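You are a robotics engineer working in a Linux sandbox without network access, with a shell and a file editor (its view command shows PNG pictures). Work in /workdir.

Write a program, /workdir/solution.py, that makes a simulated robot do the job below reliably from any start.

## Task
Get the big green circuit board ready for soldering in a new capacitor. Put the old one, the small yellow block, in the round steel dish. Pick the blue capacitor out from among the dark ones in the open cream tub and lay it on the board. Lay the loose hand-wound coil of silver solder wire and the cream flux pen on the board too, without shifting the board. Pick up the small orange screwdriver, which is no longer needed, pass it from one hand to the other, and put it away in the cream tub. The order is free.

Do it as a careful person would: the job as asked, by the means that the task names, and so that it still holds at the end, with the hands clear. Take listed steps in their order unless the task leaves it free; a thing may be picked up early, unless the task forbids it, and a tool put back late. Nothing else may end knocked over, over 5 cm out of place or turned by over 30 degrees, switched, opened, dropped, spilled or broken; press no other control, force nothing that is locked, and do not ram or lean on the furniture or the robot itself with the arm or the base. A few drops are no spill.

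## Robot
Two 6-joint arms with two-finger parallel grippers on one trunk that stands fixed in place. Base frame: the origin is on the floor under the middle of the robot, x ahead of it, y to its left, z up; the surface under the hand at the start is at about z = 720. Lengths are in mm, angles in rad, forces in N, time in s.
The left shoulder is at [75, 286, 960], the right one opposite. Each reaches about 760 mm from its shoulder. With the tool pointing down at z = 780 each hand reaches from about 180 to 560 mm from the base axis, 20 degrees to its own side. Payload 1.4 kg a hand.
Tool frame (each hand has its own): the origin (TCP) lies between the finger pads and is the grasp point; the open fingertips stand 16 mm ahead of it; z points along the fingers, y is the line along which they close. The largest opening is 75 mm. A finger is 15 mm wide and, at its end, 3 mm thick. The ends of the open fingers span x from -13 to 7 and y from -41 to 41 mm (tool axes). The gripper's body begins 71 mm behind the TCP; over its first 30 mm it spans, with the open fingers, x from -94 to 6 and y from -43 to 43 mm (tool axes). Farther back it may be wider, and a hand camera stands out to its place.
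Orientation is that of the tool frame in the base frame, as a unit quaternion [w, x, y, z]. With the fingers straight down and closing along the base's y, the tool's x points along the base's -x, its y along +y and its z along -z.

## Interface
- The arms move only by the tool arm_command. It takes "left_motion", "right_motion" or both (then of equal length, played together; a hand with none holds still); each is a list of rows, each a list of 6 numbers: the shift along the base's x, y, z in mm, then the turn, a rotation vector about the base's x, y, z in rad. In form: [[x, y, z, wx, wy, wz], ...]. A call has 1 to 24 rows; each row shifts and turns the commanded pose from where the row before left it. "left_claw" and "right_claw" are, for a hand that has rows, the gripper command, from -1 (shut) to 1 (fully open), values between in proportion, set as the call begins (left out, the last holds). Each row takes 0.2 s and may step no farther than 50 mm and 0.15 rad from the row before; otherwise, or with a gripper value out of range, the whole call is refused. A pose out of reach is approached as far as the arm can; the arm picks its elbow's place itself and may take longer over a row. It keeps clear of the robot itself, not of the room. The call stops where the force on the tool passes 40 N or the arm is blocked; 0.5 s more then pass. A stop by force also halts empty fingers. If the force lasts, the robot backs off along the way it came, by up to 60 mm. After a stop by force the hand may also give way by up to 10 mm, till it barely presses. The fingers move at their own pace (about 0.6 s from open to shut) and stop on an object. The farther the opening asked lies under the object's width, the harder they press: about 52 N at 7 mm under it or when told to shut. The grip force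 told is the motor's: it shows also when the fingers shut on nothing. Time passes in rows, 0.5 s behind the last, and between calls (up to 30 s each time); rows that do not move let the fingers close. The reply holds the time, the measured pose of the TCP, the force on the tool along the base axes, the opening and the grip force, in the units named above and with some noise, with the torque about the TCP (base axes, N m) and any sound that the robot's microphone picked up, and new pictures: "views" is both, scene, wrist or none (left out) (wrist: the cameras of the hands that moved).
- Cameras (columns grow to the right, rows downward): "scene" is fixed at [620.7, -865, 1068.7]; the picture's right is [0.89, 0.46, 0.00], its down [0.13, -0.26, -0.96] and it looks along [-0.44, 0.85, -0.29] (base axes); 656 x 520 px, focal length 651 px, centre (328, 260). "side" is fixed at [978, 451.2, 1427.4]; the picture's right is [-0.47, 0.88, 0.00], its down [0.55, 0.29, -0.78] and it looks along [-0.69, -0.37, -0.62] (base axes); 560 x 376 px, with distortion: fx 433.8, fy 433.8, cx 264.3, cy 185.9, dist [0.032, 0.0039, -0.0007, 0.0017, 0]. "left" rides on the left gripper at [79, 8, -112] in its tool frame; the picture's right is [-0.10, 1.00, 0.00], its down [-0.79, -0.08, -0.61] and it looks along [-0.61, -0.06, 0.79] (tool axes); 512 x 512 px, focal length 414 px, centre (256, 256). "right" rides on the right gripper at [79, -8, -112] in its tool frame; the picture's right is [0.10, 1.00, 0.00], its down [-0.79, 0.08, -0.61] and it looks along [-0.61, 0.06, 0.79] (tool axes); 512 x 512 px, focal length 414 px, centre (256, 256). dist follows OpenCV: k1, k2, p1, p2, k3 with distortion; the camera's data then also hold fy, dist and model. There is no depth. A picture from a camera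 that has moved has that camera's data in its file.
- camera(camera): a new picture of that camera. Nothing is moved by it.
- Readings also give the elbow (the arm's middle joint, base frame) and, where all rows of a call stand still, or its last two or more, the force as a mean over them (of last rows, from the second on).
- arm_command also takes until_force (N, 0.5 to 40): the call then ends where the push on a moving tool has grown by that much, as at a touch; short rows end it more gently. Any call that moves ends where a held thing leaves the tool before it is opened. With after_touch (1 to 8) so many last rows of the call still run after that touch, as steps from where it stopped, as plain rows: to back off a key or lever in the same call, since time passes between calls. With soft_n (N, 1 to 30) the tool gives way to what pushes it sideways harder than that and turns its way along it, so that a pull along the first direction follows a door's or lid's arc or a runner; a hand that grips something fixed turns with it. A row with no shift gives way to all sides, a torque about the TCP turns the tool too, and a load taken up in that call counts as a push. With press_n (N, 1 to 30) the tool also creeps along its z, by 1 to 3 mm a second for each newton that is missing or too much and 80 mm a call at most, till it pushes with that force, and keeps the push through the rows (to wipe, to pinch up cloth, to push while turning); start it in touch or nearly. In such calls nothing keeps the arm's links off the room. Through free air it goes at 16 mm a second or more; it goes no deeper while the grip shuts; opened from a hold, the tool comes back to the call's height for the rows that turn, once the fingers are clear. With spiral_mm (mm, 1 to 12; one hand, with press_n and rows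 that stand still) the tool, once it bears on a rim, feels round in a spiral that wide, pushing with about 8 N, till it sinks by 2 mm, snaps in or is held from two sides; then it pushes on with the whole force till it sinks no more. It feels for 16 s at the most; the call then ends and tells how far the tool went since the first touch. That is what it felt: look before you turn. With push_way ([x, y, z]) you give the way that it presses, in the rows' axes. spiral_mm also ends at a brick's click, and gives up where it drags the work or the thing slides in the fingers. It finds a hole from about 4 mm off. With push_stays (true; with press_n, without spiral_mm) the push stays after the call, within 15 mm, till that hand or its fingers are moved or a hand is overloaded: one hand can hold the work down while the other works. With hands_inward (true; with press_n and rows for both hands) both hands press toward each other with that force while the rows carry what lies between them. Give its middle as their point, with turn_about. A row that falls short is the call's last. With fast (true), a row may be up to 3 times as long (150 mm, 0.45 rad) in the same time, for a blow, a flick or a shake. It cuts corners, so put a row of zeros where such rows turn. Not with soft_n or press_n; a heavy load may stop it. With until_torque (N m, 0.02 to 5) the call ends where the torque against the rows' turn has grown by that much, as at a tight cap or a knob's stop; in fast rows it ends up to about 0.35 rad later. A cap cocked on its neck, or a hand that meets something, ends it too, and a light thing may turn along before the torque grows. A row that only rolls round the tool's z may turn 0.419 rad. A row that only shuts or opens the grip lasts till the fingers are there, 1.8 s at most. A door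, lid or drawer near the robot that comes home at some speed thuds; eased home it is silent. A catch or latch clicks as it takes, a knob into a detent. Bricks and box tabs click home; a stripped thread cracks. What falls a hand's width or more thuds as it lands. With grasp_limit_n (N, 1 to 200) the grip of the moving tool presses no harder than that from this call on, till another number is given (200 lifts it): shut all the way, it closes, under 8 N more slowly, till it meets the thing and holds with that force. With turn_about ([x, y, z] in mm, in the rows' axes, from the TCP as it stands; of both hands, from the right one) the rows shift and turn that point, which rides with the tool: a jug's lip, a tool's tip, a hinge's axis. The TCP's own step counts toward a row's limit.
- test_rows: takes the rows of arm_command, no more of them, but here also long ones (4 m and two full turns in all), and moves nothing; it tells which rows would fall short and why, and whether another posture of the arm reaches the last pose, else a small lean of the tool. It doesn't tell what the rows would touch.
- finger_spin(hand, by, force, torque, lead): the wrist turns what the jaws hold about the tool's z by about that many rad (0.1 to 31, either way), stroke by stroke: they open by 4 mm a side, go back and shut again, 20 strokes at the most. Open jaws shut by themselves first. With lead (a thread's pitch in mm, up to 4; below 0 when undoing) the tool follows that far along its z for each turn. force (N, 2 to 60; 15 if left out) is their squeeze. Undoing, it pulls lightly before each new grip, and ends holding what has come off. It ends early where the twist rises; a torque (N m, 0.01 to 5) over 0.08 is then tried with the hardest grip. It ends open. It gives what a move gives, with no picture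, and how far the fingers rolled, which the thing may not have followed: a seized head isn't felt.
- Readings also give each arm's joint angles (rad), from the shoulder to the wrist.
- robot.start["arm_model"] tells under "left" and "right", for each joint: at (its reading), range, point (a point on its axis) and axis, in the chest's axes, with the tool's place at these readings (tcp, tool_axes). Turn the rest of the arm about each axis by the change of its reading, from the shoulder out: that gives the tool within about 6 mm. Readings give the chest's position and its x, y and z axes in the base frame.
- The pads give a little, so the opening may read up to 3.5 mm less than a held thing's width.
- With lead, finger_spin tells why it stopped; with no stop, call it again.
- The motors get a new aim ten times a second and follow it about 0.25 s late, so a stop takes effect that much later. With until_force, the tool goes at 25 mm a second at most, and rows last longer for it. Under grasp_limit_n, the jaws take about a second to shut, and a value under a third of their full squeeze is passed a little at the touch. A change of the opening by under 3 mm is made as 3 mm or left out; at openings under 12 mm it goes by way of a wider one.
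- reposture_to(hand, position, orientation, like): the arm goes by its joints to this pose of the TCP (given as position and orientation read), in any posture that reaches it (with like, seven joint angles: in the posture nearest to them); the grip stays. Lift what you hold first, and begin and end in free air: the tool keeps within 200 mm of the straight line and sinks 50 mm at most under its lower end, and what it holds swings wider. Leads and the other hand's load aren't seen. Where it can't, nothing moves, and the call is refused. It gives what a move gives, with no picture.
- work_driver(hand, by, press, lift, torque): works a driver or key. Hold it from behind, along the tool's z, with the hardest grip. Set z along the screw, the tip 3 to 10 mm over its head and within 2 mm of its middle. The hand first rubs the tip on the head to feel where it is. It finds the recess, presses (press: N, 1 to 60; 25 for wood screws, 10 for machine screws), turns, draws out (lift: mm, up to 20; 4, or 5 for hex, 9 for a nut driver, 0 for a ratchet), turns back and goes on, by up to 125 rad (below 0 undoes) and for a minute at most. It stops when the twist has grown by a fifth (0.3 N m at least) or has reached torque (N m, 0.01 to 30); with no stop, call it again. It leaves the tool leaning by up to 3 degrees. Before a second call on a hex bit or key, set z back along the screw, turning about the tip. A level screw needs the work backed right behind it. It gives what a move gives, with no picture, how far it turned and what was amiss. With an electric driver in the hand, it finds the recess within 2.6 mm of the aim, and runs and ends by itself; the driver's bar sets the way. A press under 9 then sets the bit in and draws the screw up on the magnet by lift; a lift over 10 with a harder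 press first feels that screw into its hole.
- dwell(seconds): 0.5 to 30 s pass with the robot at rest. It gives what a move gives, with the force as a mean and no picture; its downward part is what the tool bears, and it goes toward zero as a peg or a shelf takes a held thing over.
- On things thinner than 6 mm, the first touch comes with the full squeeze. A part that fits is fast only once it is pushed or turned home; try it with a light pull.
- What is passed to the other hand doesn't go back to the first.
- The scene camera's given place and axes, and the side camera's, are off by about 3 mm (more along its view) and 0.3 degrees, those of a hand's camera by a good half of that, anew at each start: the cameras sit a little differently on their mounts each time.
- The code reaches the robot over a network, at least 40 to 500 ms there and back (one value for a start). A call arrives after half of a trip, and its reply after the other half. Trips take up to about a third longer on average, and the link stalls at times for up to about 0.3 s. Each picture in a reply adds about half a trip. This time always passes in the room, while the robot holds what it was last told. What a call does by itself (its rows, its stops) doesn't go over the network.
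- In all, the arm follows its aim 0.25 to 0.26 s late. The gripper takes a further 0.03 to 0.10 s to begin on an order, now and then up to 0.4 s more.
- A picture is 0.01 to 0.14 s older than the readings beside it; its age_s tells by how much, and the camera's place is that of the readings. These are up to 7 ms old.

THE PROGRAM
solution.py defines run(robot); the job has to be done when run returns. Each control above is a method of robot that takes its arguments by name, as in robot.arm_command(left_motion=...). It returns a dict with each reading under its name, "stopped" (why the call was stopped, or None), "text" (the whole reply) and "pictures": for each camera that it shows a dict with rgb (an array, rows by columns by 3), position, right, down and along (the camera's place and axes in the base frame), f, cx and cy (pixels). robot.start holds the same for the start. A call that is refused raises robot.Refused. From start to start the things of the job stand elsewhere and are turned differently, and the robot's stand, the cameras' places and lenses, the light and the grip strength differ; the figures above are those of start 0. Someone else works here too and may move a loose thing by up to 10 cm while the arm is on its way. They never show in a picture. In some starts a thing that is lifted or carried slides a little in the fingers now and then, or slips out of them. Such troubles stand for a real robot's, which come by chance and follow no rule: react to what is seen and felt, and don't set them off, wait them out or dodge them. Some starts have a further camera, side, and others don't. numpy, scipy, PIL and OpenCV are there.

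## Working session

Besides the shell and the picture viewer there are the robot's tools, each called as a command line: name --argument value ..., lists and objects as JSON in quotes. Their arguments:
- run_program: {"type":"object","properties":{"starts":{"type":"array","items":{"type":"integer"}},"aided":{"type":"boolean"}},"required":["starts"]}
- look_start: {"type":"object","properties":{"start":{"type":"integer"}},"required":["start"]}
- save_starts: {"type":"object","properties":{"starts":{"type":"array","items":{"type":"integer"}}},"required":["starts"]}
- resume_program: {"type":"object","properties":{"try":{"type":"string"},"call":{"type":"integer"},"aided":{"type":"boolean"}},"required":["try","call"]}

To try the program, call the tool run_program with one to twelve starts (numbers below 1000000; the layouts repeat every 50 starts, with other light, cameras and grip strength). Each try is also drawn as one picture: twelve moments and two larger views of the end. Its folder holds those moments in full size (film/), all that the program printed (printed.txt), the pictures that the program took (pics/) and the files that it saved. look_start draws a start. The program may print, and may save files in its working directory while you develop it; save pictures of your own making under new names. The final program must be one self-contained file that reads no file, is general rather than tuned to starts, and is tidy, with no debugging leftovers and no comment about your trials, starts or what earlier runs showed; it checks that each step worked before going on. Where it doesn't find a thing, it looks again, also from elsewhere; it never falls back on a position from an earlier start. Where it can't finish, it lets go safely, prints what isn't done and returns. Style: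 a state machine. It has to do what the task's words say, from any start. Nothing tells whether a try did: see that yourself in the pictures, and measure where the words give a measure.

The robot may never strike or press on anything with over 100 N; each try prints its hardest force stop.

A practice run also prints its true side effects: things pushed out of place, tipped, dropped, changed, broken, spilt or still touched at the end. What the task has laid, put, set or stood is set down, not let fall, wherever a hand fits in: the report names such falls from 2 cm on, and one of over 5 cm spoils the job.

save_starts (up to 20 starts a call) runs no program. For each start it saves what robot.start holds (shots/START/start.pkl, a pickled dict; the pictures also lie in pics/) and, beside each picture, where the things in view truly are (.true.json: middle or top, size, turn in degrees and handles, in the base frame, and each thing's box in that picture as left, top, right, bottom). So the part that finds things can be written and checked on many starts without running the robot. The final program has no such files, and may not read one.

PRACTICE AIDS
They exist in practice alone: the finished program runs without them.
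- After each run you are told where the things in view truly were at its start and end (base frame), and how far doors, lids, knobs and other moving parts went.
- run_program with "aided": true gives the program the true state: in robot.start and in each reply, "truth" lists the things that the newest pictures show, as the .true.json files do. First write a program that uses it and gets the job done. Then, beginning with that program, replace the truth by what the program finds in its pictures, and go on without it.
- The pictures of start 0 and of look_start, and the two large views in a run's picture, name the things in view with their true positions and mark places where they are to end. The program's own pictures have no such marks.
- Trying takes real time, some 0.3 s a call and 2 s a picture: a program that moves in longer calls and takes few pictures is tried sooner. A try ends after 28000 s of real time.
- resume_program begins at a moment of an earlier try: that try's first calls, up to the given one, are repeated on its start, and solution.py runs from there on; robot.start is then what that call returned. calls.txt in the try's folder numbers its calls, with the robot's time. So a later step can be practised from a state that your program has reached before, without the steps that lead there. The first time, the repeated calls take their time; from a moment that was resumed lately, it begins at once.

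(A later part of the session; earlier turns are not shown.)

```bash
cd /workdir; sed -n 1,620p solution.py
```

```text
"""Get the circuit board ready for soldering.

The robot first looks over the bench with both hand cameras and works out from
these pictures how far its arms truly lie from their readings.  A state machine
then takes each thing through find, aim, grasp, pass over, carry, set down and
check, and goes back to finding it whenever a step has not worked.

Lengths are in mm and angles in rad, in the base frame unless said otherwise.
"""
import copy
import enum
import itertools
from dataclasses import dataclass
from typing import NamedTuple

import cv2
import numpy as np
from scipy import ndimage, sparse
from scipy.sparse.csgraph import connected_components
from scipy.spatial.transform import Rotation

DEG = np.pi / 180
HANDS = ("left", "right")
UP = np.array([0.0, 0.0, 1.0])
TABLE_Z = 720.0
CLEAR_Z = 828.0         # well above everything on the bench
TRAVEL_Z = 836.0        # at which the hands begin and end their longer ways
TRUNK_FRONT = 172.0     # the x that the hands stay ahead of


# --------------------------------------------------------------------------
# Geometry
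# --------------------------------------------------------------------------

def turn(vector):
    """Rotation matrices of rotation vectors."""
    vector = np.asarray(vector, float)
    return Rotation.from_rotvec(vector.reshape(-1, 3)).as_matrix().reshape(vector.shape + (3,))


def turn_vector(matrix):
    return Rotation.from_matrix(matrix).as_rotvec()


def unit(vector):
    return vector / np.linalg.norm(vector, axis=-1, keepdims=True)


def apply(matrix, vector):
    return np.einsum("...ij,...j->...i", matrix, vector)


def box_corners(xs, ys, zs):
    return np.array(list(itertools.product(xs, ys, zs)), float)


def corner_gap(beyond):
    """Signed distances from a square corner, given the distances beyond its faces."""
    return np.linalg.norm(np.maximum(beyond, 0), axis=-1) + np.minimum(beyond.max(axis=-1), 0)


def box_gap(points, half):
    """Signed distances from a box that is centred on the origin."""
    return corner_gap(np.abs(points) - half)


class Pose(NamedTuple):
    """A frame: its origin, and its axes as columns."""
    p: np.ndarray
    R: np.ndarray

    def __matmul__(self, other):
        return Pose(self.p + self.R @ other.p, self.R @ other.R)

    def inverse(self):
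        return Pose(-self.R.T @ self.p, self.R.T)

    def place(self, points):
        return np.asarray(points, float) @ self.R.T + self.p

    def local(self, points):
        return (np.asarray(points, float) - self.p) @ self.R

    def shifted(self, shift):
        return Pose(self.p + shift, self.R)

    def rolled(self, angle):
        """This frame turned about its own x axis."""
        return Pose(self.p, self.R @ turn([angle, 0, 0]))

    def at_height(self, z):
        return self.shifted((z - self.p[2]) * UP)

    @property
    def yaw(self):
        return np.arctan2(self.R[1, 0], self.R[0, 0])


def flat_pose(x, y, z, yaw=0.0):
    return Pose(np.array([x, y, z], float), turn(yaw * UP))


def hand_axes(heading, pitch=0.0, lean=0.0):
    """Tool axes with the fingers down and the camera facing `heading`; `pitch`
    swings the fingertips forward, and `lean` swings them to the left."""
    return (turn(heading * UP) @ turn([lean, 0, 0]) @ turn([0, -pitch, 0])
            @ np.diag([-1.0, 1.0, -1.0]))


# --------------------------------------------------------------------------
# The arm and its hand
# --------------------------------------------------------------------------

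FULL_OPENING = 75.0
FINGERTIP = 16.0
FINGER_FRONT = 7.0
# Sections through a finger in the tool frame: z, x of its back, thickness.
FINGER_SECTIONS = np.array([(-72, -94, 23), (-56, -94, 23), (-47, -67, 20), (-35, -49, 16),
                            (-20, -35, 12), (0, -19, 7), (FINGERTIP, -7, 3)])


def finger_section(z):
    """The x of a finger's back and its thickness."""
    return (np.interp(z, FINGER_SECTIONS[:, 0], FINGER_SECTIONS[:, k]) for k in (1, 2))


def hand_pieces(opening):
    """The hand as convex pieces, each given by its corners in the tool frame."""
    pieces = [box_corners((-94, 7), (-46, 46), (-95, -62))]
    for side in (-1, 1):
        sections = [box_corners((back, FINGER_FRONT),
                                (side * opening / 2, side * (opening / 2 + thick)), (z,))
                    for z, back, thick in FINGER_SECTIONS]
        pieces += [np.vstack(pair) for pair in zip(sections, sections[1:])]
    return pieces


def hand_points(opening):
    """Points on the outside of the fingers and the camera, in the tool frame."""
    points = [box_corners((75, 105), (-20, 20), (-137, -107))]
    for z in np.arange(FINGERTIP, -73, -8):
        back, thick = finger_section(z)
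        half = opening / 2 + thick
        across = np.linspace(back, FINGER_FRONT, 2 + int(-back / 12))
        points.append(box_corners(across, (-half, half), (z,)))
    return np.vstack(points)


def finger_gap(points, opening):
    """Signed distances of points in the tool frame from the pair of fingers."""
    x, y, z = points.T
    back, thick = finger_section(z)
    return corner_gap(np.column_stack([np.maximum(x - FINGER_FRONT, 0.8 * (back - x)),
                                       np.abs(y) - opening / 2 - thick, z - FINGERTIP]))


class Arm:
    """An arm's kinematics, with the errors by which it truly lies off its readings."""

    MOVING = [0, 1, 3, 4, 5, 6]
    JOINTS, SAG, BASE, MOUNT, AIM = (slice(0, 6), slice(6, 9), slice(9, 12),
                                     slice(12, 15), slice(15, 18))
    ERROR_SPREAD = np.array([0.7 * DEG] * 3 + [3 * DEG] * 3 + [0.4 * DEG] * 3
                            + [10.0] * 3 + [1.5] * 3 + [0.2 * DEG] * 3)
    STRAIGHTEST_ELBOW = 32 * DEG
    FRICTION = np.array([0.2, 0.14, 0.32, 0.28, 0.3, 0.32]) * DEG
    LOADED_FRICTION = np.array([0, 0.42, 0, 0, 0, 0]) * DEG

    def __init__(self, name, start):
        model = start["arm_model"][name]
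        chest = Pose(np.array(start["chest position"]), np.array(start["chest axes"]).T)
        self.name = name
        self.home = np.array(model["at"])[self.MOVING]
        self.limits = np.array(model["range"])[self.MOVING].T + [[0.06], [-0.06]]
        self.limits[0, 2] = self.STRAIGHTEST_ELBOW
        self.pivots = chest.place(np.array(model["point"])[self.MOVING])
        self.axes = unit(np.array(model["axis"])[self.MOVING] @ chest.R.T)
        self.tool = chest @ Pose(np.array(model["tcp"]),
                                 turn(turn_vector(np.array(model["tool_axes"]).T)))
        self.errors = np.zeros(len(self.ERROR_SPREAD))

    def chain(self, q):
        """TCP, tool axes, joint pivots and joint axes at (many) joint angles."""
        R = np.broadcast_to(np.eye(3), q.shape[:-1] + (3, 3))
        shift = np.zeros(q.shape[:-1] + (3,))
        pivots, axes = [], []
        for k in range(6):
            pivots.append(R @ self.pivots[k] + shift)
            axes.append(R @ self.axes[k])
            R = R @ turn(self.axes[k] * (q[..., k, None] - self.home[k]))
            shift = pivots[k] - R @ self.pivots[k]
        return R @ self.tool.p + shift, R @ self.tool.R, np.stack(pivots, -2), np.stack(axes, -2)

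    def loads(self, q):
        """How hard the hand's weight pulls on shoulder, elbow and wrist."""
        tcp, R, pivots, axes = self.chain(q)
        levers = tcp + R @ [-44, 0, -120] - pivots[1:4]
        return np.sum(np.cross(levers, -UP) * axes[1:4], axis=1) / [300, 300, 100]

    def true_joints(self, q):
        return q + self.errors[self.JOINTS] + np.r_[0, self.errors[self.SAG] * self.loads(q), 0, 0]

    def correction(self, q, play=0.0):
        """The motion that takes the hand from where it is read to where it is."""
        true = Pose(*self.chain(self.true_joints(q) + play)[:2]).shifted(self.errors[self.BASE])
        return true @ Pose(*self.chain(q)[:2]).inverse()

    def trail(self, q, step):
        """The shift and turn by which the joints' friction holds the tool back on a step."""
        tcp, _, pivots, axes = self.chain(q)
        slopes = np.hstack([np.cross(axes, tcp - pivots), axes]).T
        senses = np.tanh(np.linalg.pinv(slopes) @ step / (0.3 * DEG))
        return slopes @ (senses * (self.FRICTION + self.LOADED_FRICTION * self.loads(q)[0]))

    def solve(self, poses):
        """Joint readings for true tool poses, and which of the poses are in reach."""
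        goal = np.array([pose.p for pose in poses]) - self.errors[self.BASE]
        goal_R = np.array([pose.R for pose in poses])
        q = np.tile([0, 0.4, 1.6, 0.8, np.pi / 2, 0], (len(poses), 1))
        offsets = self.true_joints(q[0]) - q[0]
        out = goal - self.pivots[0]
        q[:, 0] = np.arctan2(out[:, 1], out[:, 0]) * self.axes[0, 2]
        for _ in range(16):
            tcp, R, pivots, axes = self.chain(q + offsets)
            miss = np.hstack([(goal - tcp) / 200, turn_vector(goal_R @ R.swapaxes(1, 2))])
            slopes = np.concatenate([np.cross(axes, tcp[:, None] - pivots) / 200, axes], axis=2)
            step = np.linalg.solve(slopes @ slopes.swapaxes(1, 2) + 1e-3 * np.eye(6),
                                   slopes @ miss[..., None])[..., 0]
            step /= np.maximum(1, np.abs(step).max(axis=1, keepdims=True) / 0.5)
            q = np.clip(q + step, *self.limits)
        return q, np.abs(miss).max(axis=1) < 2e-3

    def bearing(self, point):
        """The direction from the shoulder to a point."""
        return np.arctan2(point[1] - self.pivots[0, 1], point[0] - self.pivots[0, 0])

    def reading(self, reply):
        """Joint angles and tool pose as a reply gives them."""
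        w, x, y, z = reply[f"{self.name}_orientation"]
        pose = Pose(np.array(reply[f"{self.name}_position"], float),
                    Rotation.from_quat([x, y, z, w]).as_matrix())
        return np.array(reply[f"{self.name}_joint angles"])[self.MOVING], pose


# --------------------------------------------------------------------------
# Pictures
# --------------------------------------------------------------------------

def ramp(value, none, full):
    return np.clip((value - none) / (full - none), 0, 1)


def band(value, low, high, soft):
    return ramp(value, low - soft, low + soft) * ramp(value, high + soft, high - soft)


# Colours by hue (degrees), saturation and brightness.  The paler one is, the less its hue tells.
COLOURS = {
    "yellow": lambda h, s, v: band(h, 40.5, 68, 2) * ramp(s, 0.33, 0.43) * ramp(v, 0.22, 0.34),
    "blue": lambda h, s, v: band(h, 195, 222, 4) * ramp(s, 0.28, 0.42) * ramp(v, 0.16, 0.28),
    "orange": lambda h, s, v: (band(h, 12, 27, 2) * ramp(s, 0.42, 0.54)
                               * ramp(s * s * v, 0.08, 0.15)),
    "green": lambda h, s, v: band(h, 60, 108, 5) * ramp(s, 0.15, 0.3) * ramp(v, 0.18, 0.3),
    "cream": lambda h, s, v: (band(h, 31, 66 + 190 * ramp(s, 0.21, 0), 3) * ramp(s, 0.51, 0.45)
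                              * ramp(v, 0.4, 0.55)),
    "tan": lambda h, s, v: (band(h, 35, 56 + 90 * ramp(s, 0.3, 0), 3) * band(s, 0.15, 0.5, 0.03)
                            * ramp(v, 0.25, 0.4)),
    "grey": lambda h, s, v: band(h, 45, 260, 8) * ramp(s, 0.38, 0.28) * band(v, 0.22, 0.76, 0.05),
    "pale": lambda h, s, v: np.maximum(ramp(s, 0.49, 0.37) * ramp(v, 0.3, 0.42)
                                       * (1 - band(h, 66, 160, 6) * ramp(s, 0.2, 0.3)),
                                       ramp(s, 0.23, 0.15) * ramp(v, 0.14, 0.22)),
}


def sample(image, pixels, how=cv2.INTER_LINEAR):
    """The values of an image at a two-dimensional array of pixels; 0 outside it."""
    return cv2.remap(image, np.asarray(pixels, np.float32), None, how)


class Patch(NamedTuple):
    """A level grid of points; its rows run along x and its columns along y."""
    x0: float
    x1: float
    y0: float
    y1: float
    z: float
    step: float

    def points(self):
        x, y = np.meshgrid(np.arange(self.x0, self.x1, self.step),
                           np.arange(self.y0, self.y1, self.step), indexing="ij")
        return np.stack([x, y, np.full(x.shape, float(self.z))], axis=-1)

    def point(self, row, column):
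        return np.stack(np.broadcast_arrays(self.x0 + row * self.step,
                                            self.y0 + column * self.step, float(self.z)), axis=-1)


class View:
    """A picture with its camera.  `free` marks what the camera's own hand leaves in sight."""

    def __init__(self, picture, arm=None, reply=None):
        self.rgb = np.ascontiguousarray(picture["rgb"], np.uint8)
        axes = np.array([picture["right"], picture["down"], picture["along"]], float).T
        self.given = Pose(np.array(picture["position"], float), turn(turn_vector(axes)))
        self.focal = np.array([picture["f"], picture.get("fy") or picture["f"]], float)
        self.centre = np.array([picture["cx"], picture["cy"]]) - 0.5
        self.distortion = None if picture.get("dist") is None else np.array(picture["dist"], float)
        self.arm = arm
        self.play = np.zeros(6)
        self.gains = np.ones(3, np.float32)     # for red, green and blue
        self.free = np.ones(self.rgb.shape[:2], np.uint8)
        self.colours = {}
        if arm:
            self.joints, self.read_tool = arm.reading(reply)
        self.update()
        if arm:
            self.hide(self.tool, reply[f"{arm.name}_gripper_width"])

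    def update(self):
        """Work out the camera's true pose from the errors known so far."""
        if self.arm is None:
            self.pose = Pose(self.given.p + self.play[:3], turn(self.play[3:]) @ self.given.R)
            return
        errors = self.arm.errors
        mount = self.read_tool.inverse() @ self.given
        self.tool = self.arm.correction(self.joints, self.play) @ self.read_tool
        self.pose = self.tool @ Pose(mount.p + errors[Arm.MOUNT], turn(errors[Arm.AIM]) @ mount.R)

    def cover(self, corners, margin):
        """The pixels that a convex body covers, and so many more around them."""
        covered = np.zeros_like(self.free)
        local = self.pose.local(corners)
        if local[:, 2].max() > 20:
            pixels = self.project(self.pose.place(np.maximum(local, [-np.inf, -np.inf, 20])))
            cv2.fillConvexPoly(covered, cv2.convexHull(np.round(pixels).astype(np.int32)), 1)
        return cv2.dilate(covered, np.ones((2 * margin + 1,) * 2, np.uint8))

    def hide(self, tool, opening):
        """Mark the pixels that a hand at this pose covers."""
        for piece in hand_pieces(opening):
            self.free &= ~self.cover(tool.place(piece), 5)

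    def project(self, points):
        local = self.pose.local(points)
        flat = np.clip(local[..., :2] / np.maximum(local[..., 2:], 1e-3), -3, 3)
        if self.distortion is not None:
            k1, k2, p1, p2, k3 = self.distortion
            x, y = np.moveaxis(np.clip(flat, -1.2, 1.2), -1, 0)
            r2 = x * x + y * y
            gain = 1 + r2 * (k1 + r2 * (k2 + r2 * k3))
            flat = np.stack([x * gain + 2 * p1 * x * y + p2 * (r2 + 2 * x * x),
                             y * gain + p1 * (r2 + 2 * y * y) + 2 * p2 * x * y], axis=-1)
        return flat * self.focal + self.centre

    def slants(self, pixels):
        """Pixels as tangents of their angles from the camera's axis."""
        flat = (np.asarray(pixels, float) - self.centre) / self.focal
        if self.distortion is None:
            return flat
        return cv2.undistortPoints(flat.reshape(-1, 1, 2), np.eye(3),
                                   self.distortion).reshape(flat.shape)

    def colour(self, name, pixels):
        """How much these pixels have that colour, from 0 to 1."""
        if name not in self.colours:
            smooth = cv2.GaussianBlur(self.rgb.astype(np.float32) / 255, (0, 0), 0.7)
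            balanced, overexposed = smooth * self.gains, smooth > 0.97
            balanced = np.where(overexposed, balanced.max(axis=2, keepdims=True), balanced)
            hsv = cv2.split(cv2.cvtColor(balanced, cv2.COLOR_RGB2HSV))
            self.colours[name] = np.round(255 * COLOURS[name](*hsv)).astype(np.uint8)
        return sample(self.colours[name], pixels) / np.float32(255)

    def shows(self, points):
        """Which points lie inside the picture and not behind a hand."""
        column, row = np.moveaxis(np.round(self.project(points)).astype(int), -1, 0)
        rows, columns = self.free.shape
        inside = (row >= 0) & (row < rows) & (column >= 0) & (column < columns)
        return inside & (self.free[row.clip(0, rows - 1), column.clip(0, columns - 1)] > 0)


# --------------------------------------------------------------------------
# Calibration: the cameras' colour casts, and the arms' errors
# --------------------------------------------------------------------------

PAPER = np.array([184.0, 143.0, 84.0])  # the colour of the brown paper on the bench
PAPER_AREA = Patch(480, 760, -500, 500, TABLE_Z, 6)
UNEVEN_LIGHT = 0.13     # by what share one end of the bench may be brighter than its middle


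def white_balance(views):
    """Gains for red, green and blue with which a camera shows the paper in its true colour."""
    points = PAPER_AREA.points()
    colours = np.vstack([sample(view.rgb, view.project(points))[view.shows(points)]
                         for view in views])
    casts = np.log((colours[(colours[:, 1] > 75) & (colours.max(axis=1) < 250)] + 0.5) / PAPER)
    tints, cast = casts - casts[:, 1:2], np.zeros(3)
    for reach in (0.35, 0.3, 0.2, 0.1, 0.1):
        alike = np.linalg.norm(tints - (cast - cast[1]), axis=1) < reach
        if alike.sum() > 200:
            cast = np.median(casts[alike], axis=0)
    return np.exp(np.clip(cast[1], -UNEVEN_LIGHT, UNEVEN_LIGHT) - cast)


class Spots(NamedTuple):
    places: np.ndarray
    slants: np.ndarray
    looks: np.ndarray
    angles: np.ndarray


def find_spots(view):
    """Distinctive spots on the bench, described as they would look from above."""
    bench = Patch(150, 901, -620, 621, TABLE_Z + 10, 10).points()
    shown = bench[view.shows(bench)]
    if len(shown) < 100:
        return None
    (x0, y0, z), (x1, y1, _) = shown.min(axis=0), shown.max(axis=0)
    patch = Patch(x0 - 5, x1 + 5, y0 - 5, y1 + 5, z, 0.9 if view.arm else 1.4)
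    grey = (255 * (cv2.cvtColor(view.rgb, cv2.COLOR_RGB2GRAY) / 255) ** 0.7).astype(np.uint8)
    above, free = cv2.split(sample(np.dstack([grey, view.free]), view.project(patch.points())))
    sift = cv2.SIFT_create(1500, contrastThreshold=0.02)
    keys, looks = sift.detectAndCompute(above, cv2.erode(free, np.ones((9, 9), np.uint8)))
    if len(keys) < 10:
        return None
    columns, rows = np.array([key.pt for key in keys]).T
    places = patch.point(rows, columns)
    return Spots(places, view.slants(view.project(places)),
                 np.sqrt(looks / looks.sum(axis=1, keepdims=True)),
                 np.array([key.angle for key in keys]))


def match_spots(a, b):
    """Index pairs of the spots that are the same in two pictures."""
    unlike = 2 - 2 * a.looks @ b.looks.T
    apart = np.hypot(*(np.subtract.outer(a.places[:, k], b.places[:, k]) for k in (0, 1)))
    turned = np.abs((np.subtract.outer(a.angles, b.angles) + 180) % 360 - 180)
    unlike[(apart > 130) | (turned > 35)] = 4
    best = unlike.argmin(axis=1)
    first, second = np.partition(unlike, 1, axis=1)[:, :2].T
    mutual = unlike.argmin(axis=0)[best] == np.arange(len(best))
    own = np.flatnonzero(mutual & (first < 0.6 * second) & (first < 0.3))
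    if len(own) >= 10:
        _, agree = cv2.findHomography(a.places[own, :2], b.places[best[own], :2], cv2.RANSAC, 8)
        if agree is not None and agree.sum() >= 8:
            return np.column_stack([own, best[own]])[agree[:, 0] > 0]
    return np.zeros((0, 2), int)


def track_spots(views):
    """Sightings of shared spots: in which view, of which spot, at what slant, roughly where."""
    found = [(k, spots) for k, spots in enumerate(map(find_spots, views)) if spots]
    starts = np.cumsum([0] + [len(spots.places) for _, spots in found])
    pairs = np.vstack([match_spots(found[a][1], found[b][1]) + starts[[a, b]]
                       for a, b in itertools.combinations(range(len(found)), 2)])
    links = sparse.coo_matrix((np.ones(len(pairs)), pairs.T), shape=(starts[-1],) * 2)
    count, spot = connected_components(links, directed=False)
    view = np.repeat([k for k, _ in found], np.diff(starts))
    tally = np.zeros((count, len(views)), int)
    np.add.at(tally, (spot, view), 1)
    keep = ((tally.sum(axis=1) >= 2) & (tally.max(axis=1) == 1))[spot]
    return (view[keep], np.unique(spot[keep], return_inverse=True)[1],
            np.vstack([spots.slants for _, spots in found])[keep],
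            np.vstack([spots.places for _, spots in found])[keep])


def camera_slopes(view):
    """How the camera shifts and turns with the view's own play and with its arm's errors."""
    if view.arm is None:
        return np.eye(6), None
    arm = view.arm
    _, R, pivots, axes = arm.chain(arm.true_joints(view.joints))
    joints = np.hstack([np.cross(axes, view.pose.p - arm.errors[Arm.BASE] - pivots), axes]).T
    return joints, np.hstack([joints, joints[:, 1:4] * arm.loads(view.joints), np.eye(6, 3),
                              np.kron(np.eye(2), R)])


def calibrate(arms, views):
    """Adjust the arms' errors till all pictures agree (a bundle adjustment).
    Returns for each arm how many sightings bear the result out."""
    view_of, spot_of, slants, rough = track_spots(views)
    if len(spot_of) == 0:
        return [0] * len(arms)
    spots = np.column_stack([np.bincount(spot_of, c) / np.bincount(spot_of) for c in rough.T])
    unknowns = [arm.errors for arm in arms] + [view.play for view in views]
    first = np.cumsum([0] + [len(part) for part in unknowns])
    spread = np.concatenate([Arm.ERROR_SPREAD] * len(arms)
                            + [[0.12 * DEG] * 6 if view.arm else [3.0] * 3 + [0.2 * DEG] * 3
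                               for view in views])
    focal = np.array([view.focal[0] for view in views])[view_of]
    spot_stiffness = np.array([1e-6, 1e-6, 1e-5])
    on_bench = np.ones(len(spots), bool)

    def blocks(data, columns, width):
        return sparse.bsr_matrix((data, columns, np.arange(len(data) + 1)),
                                 shape=(data.shape[1] * len(data), data.shape[2] * width)).tocsr()

    for tolerance in np.maximum(0.8, 60 * 0.7 ** np.arange(24)):
        to_cameras = np.zeros((len(views), 6, first[-1]))
        for k, view in enumerate(views):
            own, shared = camera_slopes(view)
            to_cameras[k, :, first[len(arms) + k]:first[len(arms) + k + 1]] = own
            if view.arm:
                index = arms.index(view.arm)
                to_cameras[k, :, first[index]:first[index + 1]] = shared
        to_cameras = to_cameras.reshape(-1, first[-1])

        axes = np.array([view.pose.R.T for view in views])[view_of]
        lines = spots[spot_of] - np.array([view.pose.p for view in views])[view_of]
        local = apply(axes, lines)
        depth = np.maximum(local[:, 2], 50)
        seen = local[:, :2] / depth[:, None]
        miss = (seen - slants) * focal[:, None]
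        off = np.linalg.norm(miss, axis=1)
        on_bench &= np.abs(spots[:, 2] - TABLE_Z) < 200
        weight = on_bench[spot_of] / np.hypot(1, off / tolerance) / max(0.7, tolerance / 4)
        by_spot = ((axes[:, :2] - seen[..., None] * axes[:, 2:])
                   * (weight * focal / depth)[:, None, None])
        by_camera = np.concatenate([-by_spot, np.cross(by_spot, lines[:, None])], axis=2)

        C, S = blocks(by_camera, view_of, len(views)), blocks(by_spot, spot_of, len(spots))
        miss = (miss * weight[:, None]).ravel()
        firmness = np.tile(np.diag(spot_stiffness), (len(spots), 1, 1))
        np.add.at(firmness, spot_of, by_spot.swapaxes(1, 2) @ by_spot)
        give = blocks(np.linalg.inv(firmness), np.arange(len(spots)), len(spots))
        spot_pull = S.T @ miss + ((spots - rough[0]) * UP * spot_stiffness).ravel()
        coupling = C.T @ S
        normal = (C.T @ C - coupling @ give @ coupling.T).toarray()
        pull = C.T @ miss - coupling @ (give @ spot_pull)
        step = -np.linalg.solve(to_cameras.T @ normal @ to_cameras + np.diag(spread ** -2),
                                to_cameras.T @ pull + np.concatenate(unknowns) / spread ** 2)
        spots -= (give @ (spot_pull + coupling.T @ (to_cameras @ step))).reshape(-1, 3)
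        for part, change in zip(unknowns, np.split(step, first[1:-1])):
            part += change
        for view in views:
            view.update()
    agreeing = np.bincount(view_of[(off < 1.5) & on_bench[spot_of]], minlength=len(views))
    return [sum(count for count, view in zip(agreeing, views) if view.arm is arm) for arm in arms]


# --------------------------------------------------------------------------
# The things, and finding them in pictures
# --------------------------------------------------------------------------

ROUND = np.linspace(0, 2 * np.pi, 24, endpoint=False) + np.pi / 24


def block(size):
    return box_corners(*[(-length / 2, length / 2) for length in size])


def rod(*sections):
    """Points round the x axis, from (x, radius) pairs."""
    return np.array([(x, radius * np.cos(a), radius * np.sin(a))
                     for x, radius in sections for a in ROUND[::2]])


def loop(z, radius, straight=0.0):
    """Points of a level circle, or of a square with round corners."""
    ring = np.column_stack([np.cos(ROUND), np.sin(ROUND)])
    return np.column_stack([radius * ring + straight * np.sign(ring), np.full(len(ring), z)])


class Part(NamedTuple):
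    """A convex part of one colour, and at how many points its outline is probed."""
    colour: str
    corners: np.ndarray
    probes: int = 48


class Hold(NamedTuple):
    """A way to grip a thing: where along it, with the hand turned how, over what width."""
    along: float
    heading: float
    width: float


def holds(along, *widths):
    """Holds from evenly spaced sides, given the widths over half a turn."""
    return tuple(Hold(along, k * np.pi / len(widths), width) for k, width in enumerate(widths * 2))


@dataclass(frozen=True, eq=False)
class Shape:
    """A thing in its own frame."""
    name: str
    parts: tuple
    height: float       # of its origin over what it rests on
    symmetry: float     # the turn after which it looks the same; 0 if it is round
    holds: tuple = ()
    slack: float = 2.0  # how far its outline may lie from the model's
    hole: float = 0.0   # radius of a middle that one sees through

    @property
    def points(self):
        return np.vstack([part.corners for part in self.parts])

    @property
    def radius(self):
        return np.linalg.norm(self.points[:, :2], axis=1).max()

    def turned_like(self, pose, model):
        """Of the poses in which the thing looks the same, the one nearest to the model."""
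        angle = model.yaw - pose.yaw
        if self.symmetry:
            angle = self.symmetry * round(angle / self.symmetry)
        return Pose(pose.p, pose.R @ turn(angle * UP))


OLD_CAPACITOR = Shape("yellow capacitor", (Part("yellow", block((30, 20, 14))),),
                      height=7, symmetry=np.pi, holds=holds(0, 20, 30))
NEW_CAPACITOR = Shape("blue capacitor", (Part("blue", block((44, 36, 18))),),
                      height=9, symmetry=np.pi, holds=holds(0, 36, 44))
COIL = Shape("coil of solder", (Part("pale", loop(0, 23)),),
             height=6, symmetry=0, holds=holds(0, *[47] * 12), slack=3.5, hole=13)
PEN = Shape("flux pen", (Part("cream", rod((-57.5, 10.5), (-20, 9))),
                         Part("tan", rod((-20, 6.5), (3, 6.5)), probes=24),
                         Part("grey", rod((3, 5.5), (57.5, 5.5)))),
            height=8, symmetry=2 * np.pi, holds=holds(-38, 19) + holds(-2, 13) + holds(34, 12))
SCREWDRIVER = Shape("screwdriver",
```

```bash
cd /workdir; sed -n 621,1230p solution.py
```

```text
                    (Part("orange", rod((-65.5, 4.5), (-62, 6.3), (-8, 6.3), (9, 4.5))),
                     Part("pale", rod((9, 1.5), (65.5, 1.2)), probes=18)),
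                    height=6.3, symmetry=2 * np.pi, holds=holds(-50, 12) + holds(-14, 12))
DISH = Shape("steel dish", (Part("pale", loop(0, 44.5)),), height=38, symmetry=0, slack=2.5)
TUB = Shape("tub",
            (Part("pale", np.vstack([loop(0, 31, 59), loop(-5, 31, 59), loop(-69, 20, 57)])),),
            height=69.5, symmetry=np.pi / 2, slack=3.0)
BOARD = Shape("circuit board", (Part("green", block((177, 348, 0))),),
              height=24.5, symmetry=np.pi, slack=3.0)

BLOCKS = (OLD_CAPACITOR, NEW_CAPACITOR)
RODS = (PEN, SCREWDRIVER)
GOALS = (BOARD, TUB, DISH)


class Sighting(NamedTuple):
    pose: Pose
    agreement: float    # the share of the outline in sight that the pictures bear out
    amount: float       # how many outlines' worth they bear out

    @property
    def strength(self):
        return self.agreement * self.amount


def freedom(shift, rise, tilt, spin):
    """Likely motions of a thing, as columns of shift and turn."""
    return np.diag([shift, shift, rise, tilt, tilt, spin]).astype(float)


def outline(view, corners, count):
    """Points along the outline of a convex part, their pixels and the outward normals."""
    pixels = view.project(corners)
    ring = cv2.convexHull(pixels.astype(np.float32), returnPoints=False)[:, 0]
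    ring = np.r_[ring, ring[0]]
    sides = np.diff(pixels[ring], axis=0)
    run = np.r_[0, np.cumsum(np.linalg.norm(np.diff(corners[ring], axis=0), axis=1))]
    stations = (np.arange(count) + 0.5) / count * run[-1]
    points = np.column_stack([np.interp(stations, run, c) for c in corners[ring].T])
    side = sides[np.searchsorted(run, stations).clip(1, len(sides)) - 1] + 1e-9
    return points, view.project(points), unit(np.column_stack([side[:, 1], -side[:, 0]]))


def edges(view, part, pose, reach):
    """Looks across a part's outline for where its colour ends.  For each outline point in
    sight: the point, the normal, how far out the edge is (px; NaN if none) and px per mm."""
    points, pixels, normals = outline(view, pose.place(part.corners), part.probes)
    scale = view.focal[0] / np.maximum(view.pose.local(points)[:, 2], 30)
    half, window = 12, 6 if reach < 5 else 4
    stride = np.maximum(reach * scale, 4) / half
    ticks = np.arange(-half - window, half + window) + 0.5
    probes = pixels[:, None] + (stride[:, None] * ticks + 0.7)[..., None] * normals[:, None]

    def windows(values):
        sums = np.pad(values, ((0, 0), (1, 0))).cumsum(1, float)
        means = (sums[:, window:] - sums[:, :-window]) / window
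        return means[:, :-window], means[:, window:]

    inside, outside = windows(view.colour(part.colour, probes))
    clear = np.minimum(*windows(sample(view.free, probes, cv2.INTER_NEAREST))) > 0.99
    contrast = (inside - outside) * clear
    places = np.arange(-half, half + 1)
    best = np.argmax(contrast * (1 - 0.3 * np.abs(places) / half), axis=1)
    offsets = np.where(contrast[np.arange(len(best)), best] > 0.3, places[best] * stride, np.nan)
    seen = clear[:, half]
    return points[seen], normals[seen], offsets[seen], scale[seen]


def fit(shape, views, guess, motions):
    """Move a guessed pose till the thing's outline lies on the edges in the pictures."""
    views = [view for view in views if view.shows(guess.place(shape.points)).any()]
    top = shape.points[:, 2].max()
    amounts = np.zeros(motions.shape[1])
    pose = guess

    def trust(points):
        """Low edges count less, since they often lie in shadow."""
        return np.interp(pose.local(points)[:, 2], (-shape.height, top), (0.2, 1))

    for reach in (12, 12, 8, 5, 4, 3):
        normal, pull = np.eye(len(amounts)), -amounts
        for view, part in itertools.product(views, shape.parts):
            points, normals, offsets, scale = edges(view, part, pose, reach)
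            ways = motions[:3].T[:, None] + np.cross(motions[3:].T[:, None], points - pose.p)
            slopes = np.sum((view.project(points + 0.01 * ways) - view.project(points))
                            * normals, axis=2) / 0.01
            doubt = 1 + (2.5 * offsets / np.maximum(reach * scale, 4)) ** 2
            weight = np.nan_to_num(0.2 * trust(points) / doubt)
            normal = normal + (slopes * weight) @ slopes.T
            pull = pull + slopes @ (weight * np.nan_to_num(offsets))
        amounts = amounts + np.linalg.solve(normal, pull)
        pose = Pose(guess.p + motions[:3] @ amounts, turn(motions[3:] @ amounts) @ guess.R)

    agreeing = in_sight = count = 0.0
    for view, part in itertools.product(views, shape.parts):
        points, _, offsets, scale = edges(view, part, pose, 2 * shape.slack)
        close = np.abs(offsets) <= np.maximum(shape.slack * scale, 1.5)
        agreeing += trust(points) @ (close * scale)
        in_sight += trust(points) @ scale
        count += close.sum()
    return Sighting(pose, agreeing / max(in_sight, 1e-6),
                    count / sum(part.probes for part in shape.parts))


def footprints(shape, yaw, step):
    """For each part a kernel that answers to its colour inside it and to none around it."""
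    rim = 6 + shape.radius / 12
    middle = int((shape.radius + rim + 4) / step) + 1
    masks = []
    for part in shape.parts:
        cells = (part.corners @ turn(yaw * UP).T)[:, 1::-1] / step + middle
        masks.append(np.zeros((2 * middle + 1,) * 2, np.uint8))
        cv2.fillConvexPoly(masks[-1], cv2.convexHull(np.round(cells * 8).astype(np.int32)), 1,
                           shift=3)
    gaps = np.array([ndimage.distance_transform_edt(1 - mask) * step for mask in masks])
    hole = np.hypot(*(np.indices(masks[0].shape) - middle)) * step < shape.hole
    kernels = []
    for mask, gap in zip(masks, gaps):
        inside = (mask > 0) & ~hole
        fringe = (gap <= gaps.min(axis=0)) & (gap > 3) & (gap < 3 + rim)
        around = [fringe, hole] if shape.hole else [fringe]
        kernel = inside / inside.sum() - np.mean([area / area.sum() for area in around], axis=0)
        kernels.append(kernel.astype(np.float32))
    return kernels


def guesses(shape, views, area, surface, count=5):
    """Likely poses, with their scores, of a thing in an area (x from, to; y from, to).
    `surface` is a function that gives the height of what it would lie on."""
    patch = Patch(*area, TABLE_Z, 2.0 if shape.radius < 80 else 4.0)
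    grid = patch.points()
    grid[..., 2] = surface(grid) + shape.height
    maps = np.zeros((len(shape.parts),) + grid.shape[:2], np.float32)
    doubt = 0.02    # the weight of the average, which fills in what no view shows
    total = np.full(grid.shape[:2], doubt, np.float32)
    for view in views:
        pixels = view.project(grid)
        line = view.pose.p - grid
        sharpness = view.focal[0] * np.maximum(line[..., 2], 0) / np.sum(line ** 2, axis=-1)
        weight = sample(view.free, pixels, cv2.INTER_NEAREST) * sharpness
        total += weight
        for layer, part in zip(maps, shape.parts):
            layer += weight * view.colour(part.colour, pixels)
    maps = [(layer + doubt * float(layer.sum() / total.sum())) / total for layer in maps]
    yaws = np.arange(0, shape.symmetry or 0.01, min(0.4, 6 * patch.step / shape.radius))
    scores = np.array([np.mean([cv2.filter2D(layer, -1, kernel) for layer, kernel
                                in zip(maps, footprints(shape, yaw, patch.step))], axis=0)
                       for yaw in yaws])
    best = scores.max(axis=0)
    peaks = np.argwhere((best == ndimage.maximum_filter(best, 15)) & (best > 0.08))
    peaks = sorted(map(tuple, peaks), key=lambda cell: -best[cell])[:count]
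    return [(flat_pose(*grid[cell], yaws[scores[:, cell[0], cell[1]].argmax()] + twist), best[cell])
            for cell in peaks for twist in ((0, np.pi / 2) if shape in BLOCKS else (0,))]


# --------------------------------------------------------------------------
# Moving the robot, in true poses
# --------------------------------------------------------------------------

class Setback(Exception):
    """A step has not worked; the message says what was seen or felt."""


def way(start, end):
    """The shift and the turn from one pose to another."""
    return np.r_[end.p - start.p, turn_vector(end.R @ start.R.T)]


def moved(pose, step):
    return Pose(pose.p + step[:3], turn(step[3:]) @ pose.R)


def is_near(a, b, distance):
    """Tells whether two poses lie within a distance and are turned about alike."""
    step = way(a, b)
    return np.linalg.norm(step[:3]) < distance and np.linalg.norm(step[3:]) < 0.13


class Body:
    """Commands the arms and keeps their latest readings."""

    MAX_ROWS = 24
    ROW_TURN = 0.13

    def __init__(self, robot):
        self.robot = robot
        self.reply = robot.start
        self.arms = {hand: Arm(hand, robot.start) for hand in HANDS}
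        self.command = {hand: self.arms[hand].reading(self.reply)[1] for hand in HANDS}
        self.fixed_cameras = [camera for camera in robot.start["pictures"] if camera not in HANDS]
        self.camera_errors = {}
        self.camera_gains = {}

    def pose(self, hand):
        joints, read = self.arms[hand].reading(self.reply)
        return self.arms[hand].correction(joints) @ read

    def opening(self, hand):
        return self.reply[f"{hand}_gripper_width"]

    def upward_force(self, hand):
        return self.reply[f"{hand}_wrist_force"][2]

    def view_of(self, camera, picture):
        view = View(picture, self.arms.get(camera), self.reply)
        view.gains = self.camera_gains.setdefault(camera, view.gains)
        if camera in self.fixed_cameras:
            view.play = self.camera_errors.setdefault(camera, view.play)
            view.update()
        for hand in HANDS:
            if hand != camera:
                view.hide(self.pose(hand), self.opening(hand))
        return view

    def balance_cameras(self, views):
        for gains in self.camera_gains.values():
            gains[:] = white_balance([view for view in views if view.gains is gains])

    def look(self, *cameras):
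        return [self.view_of(camera, self.robot.camera(camera=camera)["pictures"][camera])
                for camera in cameras]

    def rows_for(self, steps, stride):
        steps = np.reshape(steps, (-1, 2, 3))
        return int(np.max(np.linalg.norm(steps, axis=2) / [stride, self.ROW_TURN])) + 1

    def follow(self, paths, stride, **options):
        """Lead the commanded poses through waypoints, till something stops them."""
        rows = []
        for poses in zip(*paths.values()):
            steps = np.array([way(self.command[hand], pose) for hand, pose in zip(paths, poses)])
            count = self.rows_for(steps, stride)
            rows += [steps / count] * count
            self.command.update(zip(paths, poses))
        for part in np.array_split(rows, -(-len(rows) // self.MAX_ROWS)):
            motions = {f"{hand}_motion": part[:, k].tolist() for k, hand in enumerate(paths)}
            self.reply = self.robot.arm_command(**motions, **options)
            if self.reply["stopped"]:
                break
        for hand in paths:
            read = self.arms[hand].reading(self.reply)[1]
            if self.hindered() or not is_near(read, self.command[hand], 30):
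                self.command[hand] = read

    def hindered(self):
        return self.reply["stopped"] or "out of reach" in self.reply["text"]

    def swing(self, goals, loads):
        """Take hands to poses by turning their joints evenly.  `loads` gives the points, in the
        tool frame, of what a hand holds; on the way they keep high up and ahead of the trunk."""
        ends = {hand: np.array([self.arms[hand].reading(self.reply)[0],
                                self.arms[hand].solve([goal])[0][0]])
                for hand, goal in goals.items()}
        count = 3 + int(max(np.abs(end - start).max() for start, end in ends.values()) / 0.16)
        shares = np.linspace(0, 1, count + 1)
        shares -= 0.07 * np.sin(2 * np.pi * shares)
        blend = np.column_stack([1 - shares, shares])
        paths = {}
        for hand, joints in ends.items():
            places, axes = self.arms[hand].chain(blend @ joints)[:2]
            points = np.vstack([hand_points(self.opening(hand)), loads.get(hand, np.zeros(3))])
            rear, _, low = np.min(axes @ points.T, axis=2).T
            lowest = blend @ (places[:, 2] + low)[[0, -1]]
            hump = np.maximum(CLEAR_Z - lowest, 0) * ramp(blend.min(axis=1), 0, 0.1)
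            places[:, 2] = lowest + hump - low
            places[:, 0] = np.maximum(places[:, 0], TRUNK_FRONT + 10 - rear)
            paths[hand] = list(map(Pose, places, axes))[1:]
        self.follow(paths, 32.0)

    def steer(self, hand, goal, stride=12.0, **options):
        """Move a hand to a pose in a straight line.  The command first takes up the joints'
        friction, and a part of what the hand ends up missing is made good in the next moves."""
        joints, read = self.arms[hand].reading(self.reply)
        step = way(self.pose(hand), goal)
        trail = self.arms[hand].trail(joints, step)
        self.follow({hand: [moved(read, trail), moved(read, trail + step)]}, stride, **options)
        if not self.hindered():
            self.command[hand] = moved(self.command[hand], 0.3 * way(goal, self.pose(hand)))

    def creep(self, hand, goal, force=20.0):
        """Steer slowly, ready to stop at a push.  Returns the shift that is still lacking."""
        self.steer(hand, goal, stride=5.0, until_force=force)
        return goal.p - self.pose(hand).p

    def set_opening(self, hand, opening):
        """Move the fingers; a stop by force halts them, so the order is then repeated."""
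        claw = float(np.clip(2 * opening / FULL_OPENING - 1, -1, 1))
        for _ in range(3):
            self.follow({hand: [self.command[hand]] * 2}, 1.0, **{f"{hand}_claw": claw})
            if not self.reply["stopped"]:
                break


# --------------------------------------------------------------------------
# The bench: where things are and how much room they leave
# --------------------------------------------------------------------------

def area_around(point, reach):
    return np.repeat(point[:2], 2) + reach * np.array([-1, 1, -1, 1])


class Wall(NamedTuple):
    """The wall of a vessel, in the frame of its rim: a square with round corners."""
    straight: float
    rim_radius: float
    floor_radius: float
    depth: float
    thickness: float

    def beyond(self, points):
        radius = np.interp(points[..., 2], (-self.depth, 0), (self.floor_radius, self.rim_radius))
        return box_gap(points[..., :2], self.straight) - radius

    def gap(self, points, within):
        """Signed distances from the wall for points that come down within it or outside it."""
        across = -self.beyond(points) if within else self.beyond(points * [1, 1, 0])
        return corner_gap(np.stack([across - self.thickness / 2, points[..., 2]], axis=-1))

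    def mouth(self):
        return loop(0, self.rim_radius - self.thickness, self.straight)

    def hull(self):
        return np.vstack([loop(0, self.rim_radius + self.thickness, self.straight),
                          loop(-self.depth, self.floor_radius + self.thickness, self.straight)])


WALLS = {TUB: Wall(57, 29, 18.5, 66.5, 5), DISH: Wall(0, 43, 37, 34, 3)}
SOLDER_JOINTS = 3.0     # how far they stand out from the board's face
WORK_AREA = (130, 720, -680, 680)
BOARD_HALF = BOARD.points.max(axis=0)[:2]
TUB_FLOOR = Patch(-80, 81, -80, 81, -56, 2.0)


class Bench:
    def __init__(self):
        self.poses = {}
        self.level = TABLE_Z
        self.clutter = self.heaps = np.zeros(TUB_FLOOR.points().shape[:2])
        self.first_views = []   # of the bench before anything was moved
        self.first_poses = {}

    def inset(self, goal, points):
        """How far points lie inside the outline of the board or of a vessel."""
        local = self.poses[goal].local(points) * [1, 1, 0]
        if goal in WALLS:
            return -WALLS[goal].beyond(local)
        return -box_gap(local[..., :2], BOARD_HALF)

    def floor(self, goal):
        """The frame of the face on which the board, a vessel or (None) the table bears things."""
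        if goal is None:
            return flat_pose(0, 0, self.level)
        pose = self.poses[goal]
        rise = -WALLS[goal].depth if goal in WALLS else SOLDER_JOINTS
        return Pose(pose.place(rise * UP), pose.R)

    def support(self, point):
        """The board or vessel under a point, if any."""
        return next((goal for goal in GOALS if goal in self.poses and self.inset(goal, point) > 0),
                    None)

    def bears(self, goal, thing):
        pose = self.poses[thing]
        overhang = -self.inset(goal, pose.place(thing.points)).min()
        return self.support(pose.p) is goal and (goal in WALLS or overhang < 15)

    def ground(self, points):
        """The height of the face under each point."""
        heights = np.full(points.shape[:-1], self.level)
        for goal in self.poses.keys() & GOALS:
            floor = self.floor(goal)
            plane = points[..., 2] - floor.local(points)[..., 2] / floor.R[2, 2]
            heights = np.where(self.inset(goal, points) > 0, plane, heights)
        return heights

    def room(self, points, thing, support):
        """The distance from each point to whatever is in the way of a thing on its support."""
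        gaps = [np.full(points.shape[:-1], np.inf)]
        for shape in self.poses.keys() - {thing} - ({support} & {BOARD}):
            local = self.poses[shape].local(points)
            if shape in WALLS:
                gaps.append(WALLS[shape].gap(local, shape is support))
            elif shape is BOARD:
                gaps.append(box_gap(local + 25 * UP, np.r_[BOARD_HALF, 25]))
            else:
                gaps.append(box_gap(local, np.maximum(shape.points.max(axis=0), shape.height)))
        return np.min(gaps, axis=0)

    def filled(self, views, rise):
        """Where in a layer of the tub all views show something dark or printed, from 0 to 1.
        The blue capacitor, which is taken out, counts only as lying on something."""
        tub, layer = self.poses[TUB], TUB_FLOOR.points() + rise * UP
        points = tub.place(layer)
        seen = np.full(layer.shape[:2], 0.05)
        covered = 0.5 * seen
        for view in views:
            eye = tub.local(view.pose.p)
            at_rim = layer + (eye - layer) * layer[..., 2:] / (layer[..., 2:] - eye[2])
            visible = view.shows(points) & (WALLS[TUB].beyond(at_rim) < -6)
            if visible.mean() > 0.3:
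                pixels = view.project(points)
                plain = 1.0 + sample(view.rgb[..., 1], pixels)
                shade = ndimage.grey_opening(plain, 3)
                dark = ramp(shade / np.percentile(shade[visible], 70), 0.7, 0.5)
                printed = ndimage.grey_dilation(ramp(plain / shade, 1.25, 1.45) * visible, 9)
                blue = ndimage.grey_dilation(view.colour("blue", pixels), 9) > 0.5
                weight = visible * (300 / np.linalg.norm(eye)) ** 2
                seen += weight
                covered += weight * np.where(blue, rise == 0, np.maximum(dark, printed))
        return ramp(ndimage.grey_closing(covered / seen, 5), 0.5, 0.9)

    def map_clutter(self, views):
        """Note where the tub's floor is covered, and with a wide margin where things are heaped."""
        low, high = self.filled(views, 0), self.filled(views, 24)
        self.clutter = ndimage.gaussian_filter(low, 2) ** 2
        self.heaps = ndimage.gaussian_filter(np.minimum(low, high), 9, mode="constant") ** 3

    def read_tub_map(self, values, points):
        cells = (self.poses[TUB].local(points)[..., :2] - TUB_FLOOR.x0) / TUB_FLOOR.step
        return ndimage.map_coordinates(values, np.moveaxis(cells, -1, 0), order=1, mode="nearest")

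    def snags(self, hands):
        """For hands in the tub, given as points: how far they meet clutter, and heaps."""
        heights = self.floor(TUB).local(hands)[..., 2]
        clutter = self.read_tub_map(self.clutter, hands) * ramp(heights, 18, 10)
        heaps = self.read_tub_map(self.heaps, hands) * ramp(heights, 60, 45)
        return np.column_stack([clutter.max(axis=1), heaps.max(axis=1)])

    def resting(self, shape, pose):
        """The pose with the tilt of the board or the dish, if the thing lies there."""
        support = None if shape in GOALS else self.support(pose.p)
        if support is None:
            return pose
        face = self.poses[support]
        return Pose(pose.p, face.R @ turn((pose.yaw - face.yaw) * UP))

    def screened(self, views, shape, support):
        """The views as far as the vessels' walls let them show a thing on that support."""
        views = [copy.copy(view) for view in views]
        for view, vessel in itertools.product(views, WALLS.keys() & self.poses.keys() - {shape}):
            wall, pose = WALLS[vessel], self.poses[vessel]
            if vessel is support:
                view.free = view.free & view.cover(pose.place(wall.mouth()), 0)
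            elif support not in WALLS:
                view.free = view.free & ~view.cover(pose.place(wall.hull()), 2)
        return views

    def sight(self, shape, views, guess, motions):
        support = None if shape in GOALS else self.support(guess.p)
        return fit(shape, self.screened(views, shape, support), self.resting(shape, guess), motions)

    def stands(self, goal, views):
        """Tells whether the pictures agree that the board or a vessel has kept its place."""
        sighting = self.sight(goal, views, self.poses[goal], freedom(6, 1, 0, 0.05))
        shift = np.linalg.norm(sighting.pose.p - self.poses[goal].p)
        return sighting.agreement > 0.3 and shift < 10

    def confirm(self, shape, views, rise=1.0):
        """Tells whether the pictures show a thing near where it is believed, and notes where."""
        pose = self.poses[shape]
        motions = freedom(6, rise, 0, 0.15)
        others = guesses(shape, self.screened(views, shape, self.support(pose.p)),
                         area_around(pose.p, shape.radius + 40),
                         lambda _: pose.p[2] - shape.height, count=1)
        sighting = self.sight(shape, views, pose, motions)
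        rival = max([sighting] + [self.sight(shape, views, guess, motions) for guess, _ in others],
                    key=lambda rival: rival.strength)
        if rival.strength > 1.5 * sighting.strength:
            sighting = rival
        seen = sighting.agreement > 0.4 and sighting.amount > 0.25
        if seen:
            self.poses[shape] = shape.turned_like(sighting.pose, pose)
        return seen

    def candidates(self, shape, views):
        if shape in GOALS:
            yield from guesses(shape, views, WORK_AREA, lambda _: self.level)
            return
        yield from guesses(shape, self.screened(views, shape, None), WORK_AREA, self.ground)
        for vessel, heap in ((DISH, 0), (TUB, 0), (TUB, 20)):
            if vessel in self.poses:
                middle = self.floor(vessel).p
                yield from guesses(shape, self.screened(views, shape, vessel),
                                   area_around(middle, vessel.radius),
                                   lambda _: middle[2] + heap, count=2)

    def is_look_alike(self, shape, sighting):
        """Tells whether the same was already there while the thing itself lay elsewhere."""
        if shape not in self.first_poses:
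            return False
        before = self.sight(shape, self.first_views, sighting.pose, freedom(4, 4, 0, 0.1))
        return (before.agreement > 0.6 * sighting.agreement and before.amount > 0.8
                and np.linalg.norm(before.pose.p - self.first_poses[shape].p) > 2 * shape.radius)

    def search(self, shape, views):
        """Tells whether the pictures show a thing anywhere, and notes where."""
        found = []
        for guess, score in self.candidates(shape, views):
            rise = 15 if shape not in GOALS and self.support(guess.p) is TUB else 4
            motions = freedom(20, rise, 0.1 * (shape in (BOARD, DISH)), 0.5)
            sighting = self.sight(shape, views, guess, motions)
            if sighting.agreement > 0.4 and sighting.amount > 0.6:
                merit = score * sighting.agreement * min(sighting.amount, 1.5)
                found.append((merit, sighting, motions))
        for _, sighting, motions in sorted(found, key=lambda entry: -entry[0]):
            if not self.is_look_alike(shape, sighting):
                pose = self.sight(shape, views, sighting.pose, motions).pose
                self.poses[shape] = shape.turned_like(pose, self.poses.get(shape, pose))
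                return True
        return False

    def take_stock(self):
        """Find everything in the first pictures.  Tells whether nothing is missing."""
        self.poses, self.first_poses = {}, {}
        found = [self.search(shape, self.first_views) for shape in GOALS + BLOCKS + RODS + (COIL,)]
        self.first_poses = dict(self.poses)
        self.level = np.median([pose.p[2] - shape.height for shape, pose in self.poses.items()
                                if shape in (TUB, BOARD, OLD_CAPACITOR) + RODS] or [TABLE_Z])
        if TUB in self.poses:
            self.map_clutter(self.first_views)
        return all(found)


# --------------------------------------------------------------------------
# Planning: how to take a thing, where to pass it over and where to lay it
# --------------------------------------------------------------------------

PITCHES = np.array([-20, -10, 0, 10, 20, 25, 30, 35, 40]) * DEG
SLIMMEST_PITCH = 20 * DEG
BLUNT_PITCH = 31 * DEG  # at which the fingers' backs do not overhang what lies beyond a thing
CLUTTER_X = 450.0       # beyond which the bench is crowded
IN_SIGHT = np.array([-18, 0, 155])  # the point that a hand's camera sees best, in the tool frame
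GRASP_PLAYS = (24, 15, 9)   # how much wider than a thing the fingers open to take it
RELEASE_PLAY = 9.0      # and to let go of it
RELEASE_GAP = 3.0       # left under a thing, so that the hand does not press on its support
TAKING_OPENING = 42.0
CROSSING = 110 * DEG    # between the hands when they pass a thing over
PASSING_COST = 3.0      # of passing over a thing that need not be


@dataclass(eq=False)
class Errand:
    thing: Shape
    goal: Shape
    station: float = 0.0    # its place on the board, to the left of the middle
    pass_over: bool = False
    taker: str = None       # the hand that it has been passed to
    setbacks: int = 0
    found_at: Pose = None   # by the latest search
    steady: bool = False    # whether the search before had found it at the same place
    laid: bool = False      # set down by the hand, as opposed to fallen
    done: bool = False      # and seen there


class Contact(NamedTuple):
    """A hand at a thing, to take it or to let it go."""
    cost: float
    hand: str
    hold: Hold
    thing: Pose
    tool: Pose
    opening: float
    passing: bool = False   # whether the thing is to go on to the other hand

    @property
    def grip(self):
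        """The tool's pose in the thing's frame."""
        return self.thing.inverse() @ self.tool


def other(hand):
    return HANDS[1 - HANDS.index(hand)]


def cheapest(options, count=1):
    return sorted((option for option in options if option[0] < np.inf),
                  key=lambda option: option[0])[:count]


def dearer(contacts, costs):
    """The contacts with costs added, cheapest first."""
    return cheapest([c._replace(cost=c.cost + cost) for c, cost in zip(contacts, costs)], None)


def crowding(gap, wanted):
    """The cost of a gap that is narrower than wanted."""
    return np.where(gap > 0, 4 * ramp(gap, wanted, 0) ** 2, np.inf)


def hold_cost(hold):
    return hold.width / 40 + (hold.along / 30) ** 2


def grip_at(hold, pitch, depth):
    """The tool in a thing's frame, with the thing's middle `depth` short of the fingertips."""
    axes = hand_axes(hold.heading, pitch)
    return Pose([hold.along, 0, 0] - axes @ [-0.35 * depth, 0, FINGERTIP - depth], axes)


def lowest_point(tool, opening):
    tips = tool.place(box_corners((-FINGER_FRONT, FINGER_FRONT),
                                  (-opening / 2 - 3, opening / 2 + 3), (FINGERTIP,)))
    return tips[tips[:, 2].argmin()]


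def takings(given, hold, pitch):
    """Ways to take a rod from the other hand at a hold, or a little farther from that hand."""
    for farther in (0, 3, 6, 9):
        spot = hold._replace(along=hold.along + farther * np.sign(hold.along - given.hold.along))
        grip = grip_at(spot, pitch, 10)
```

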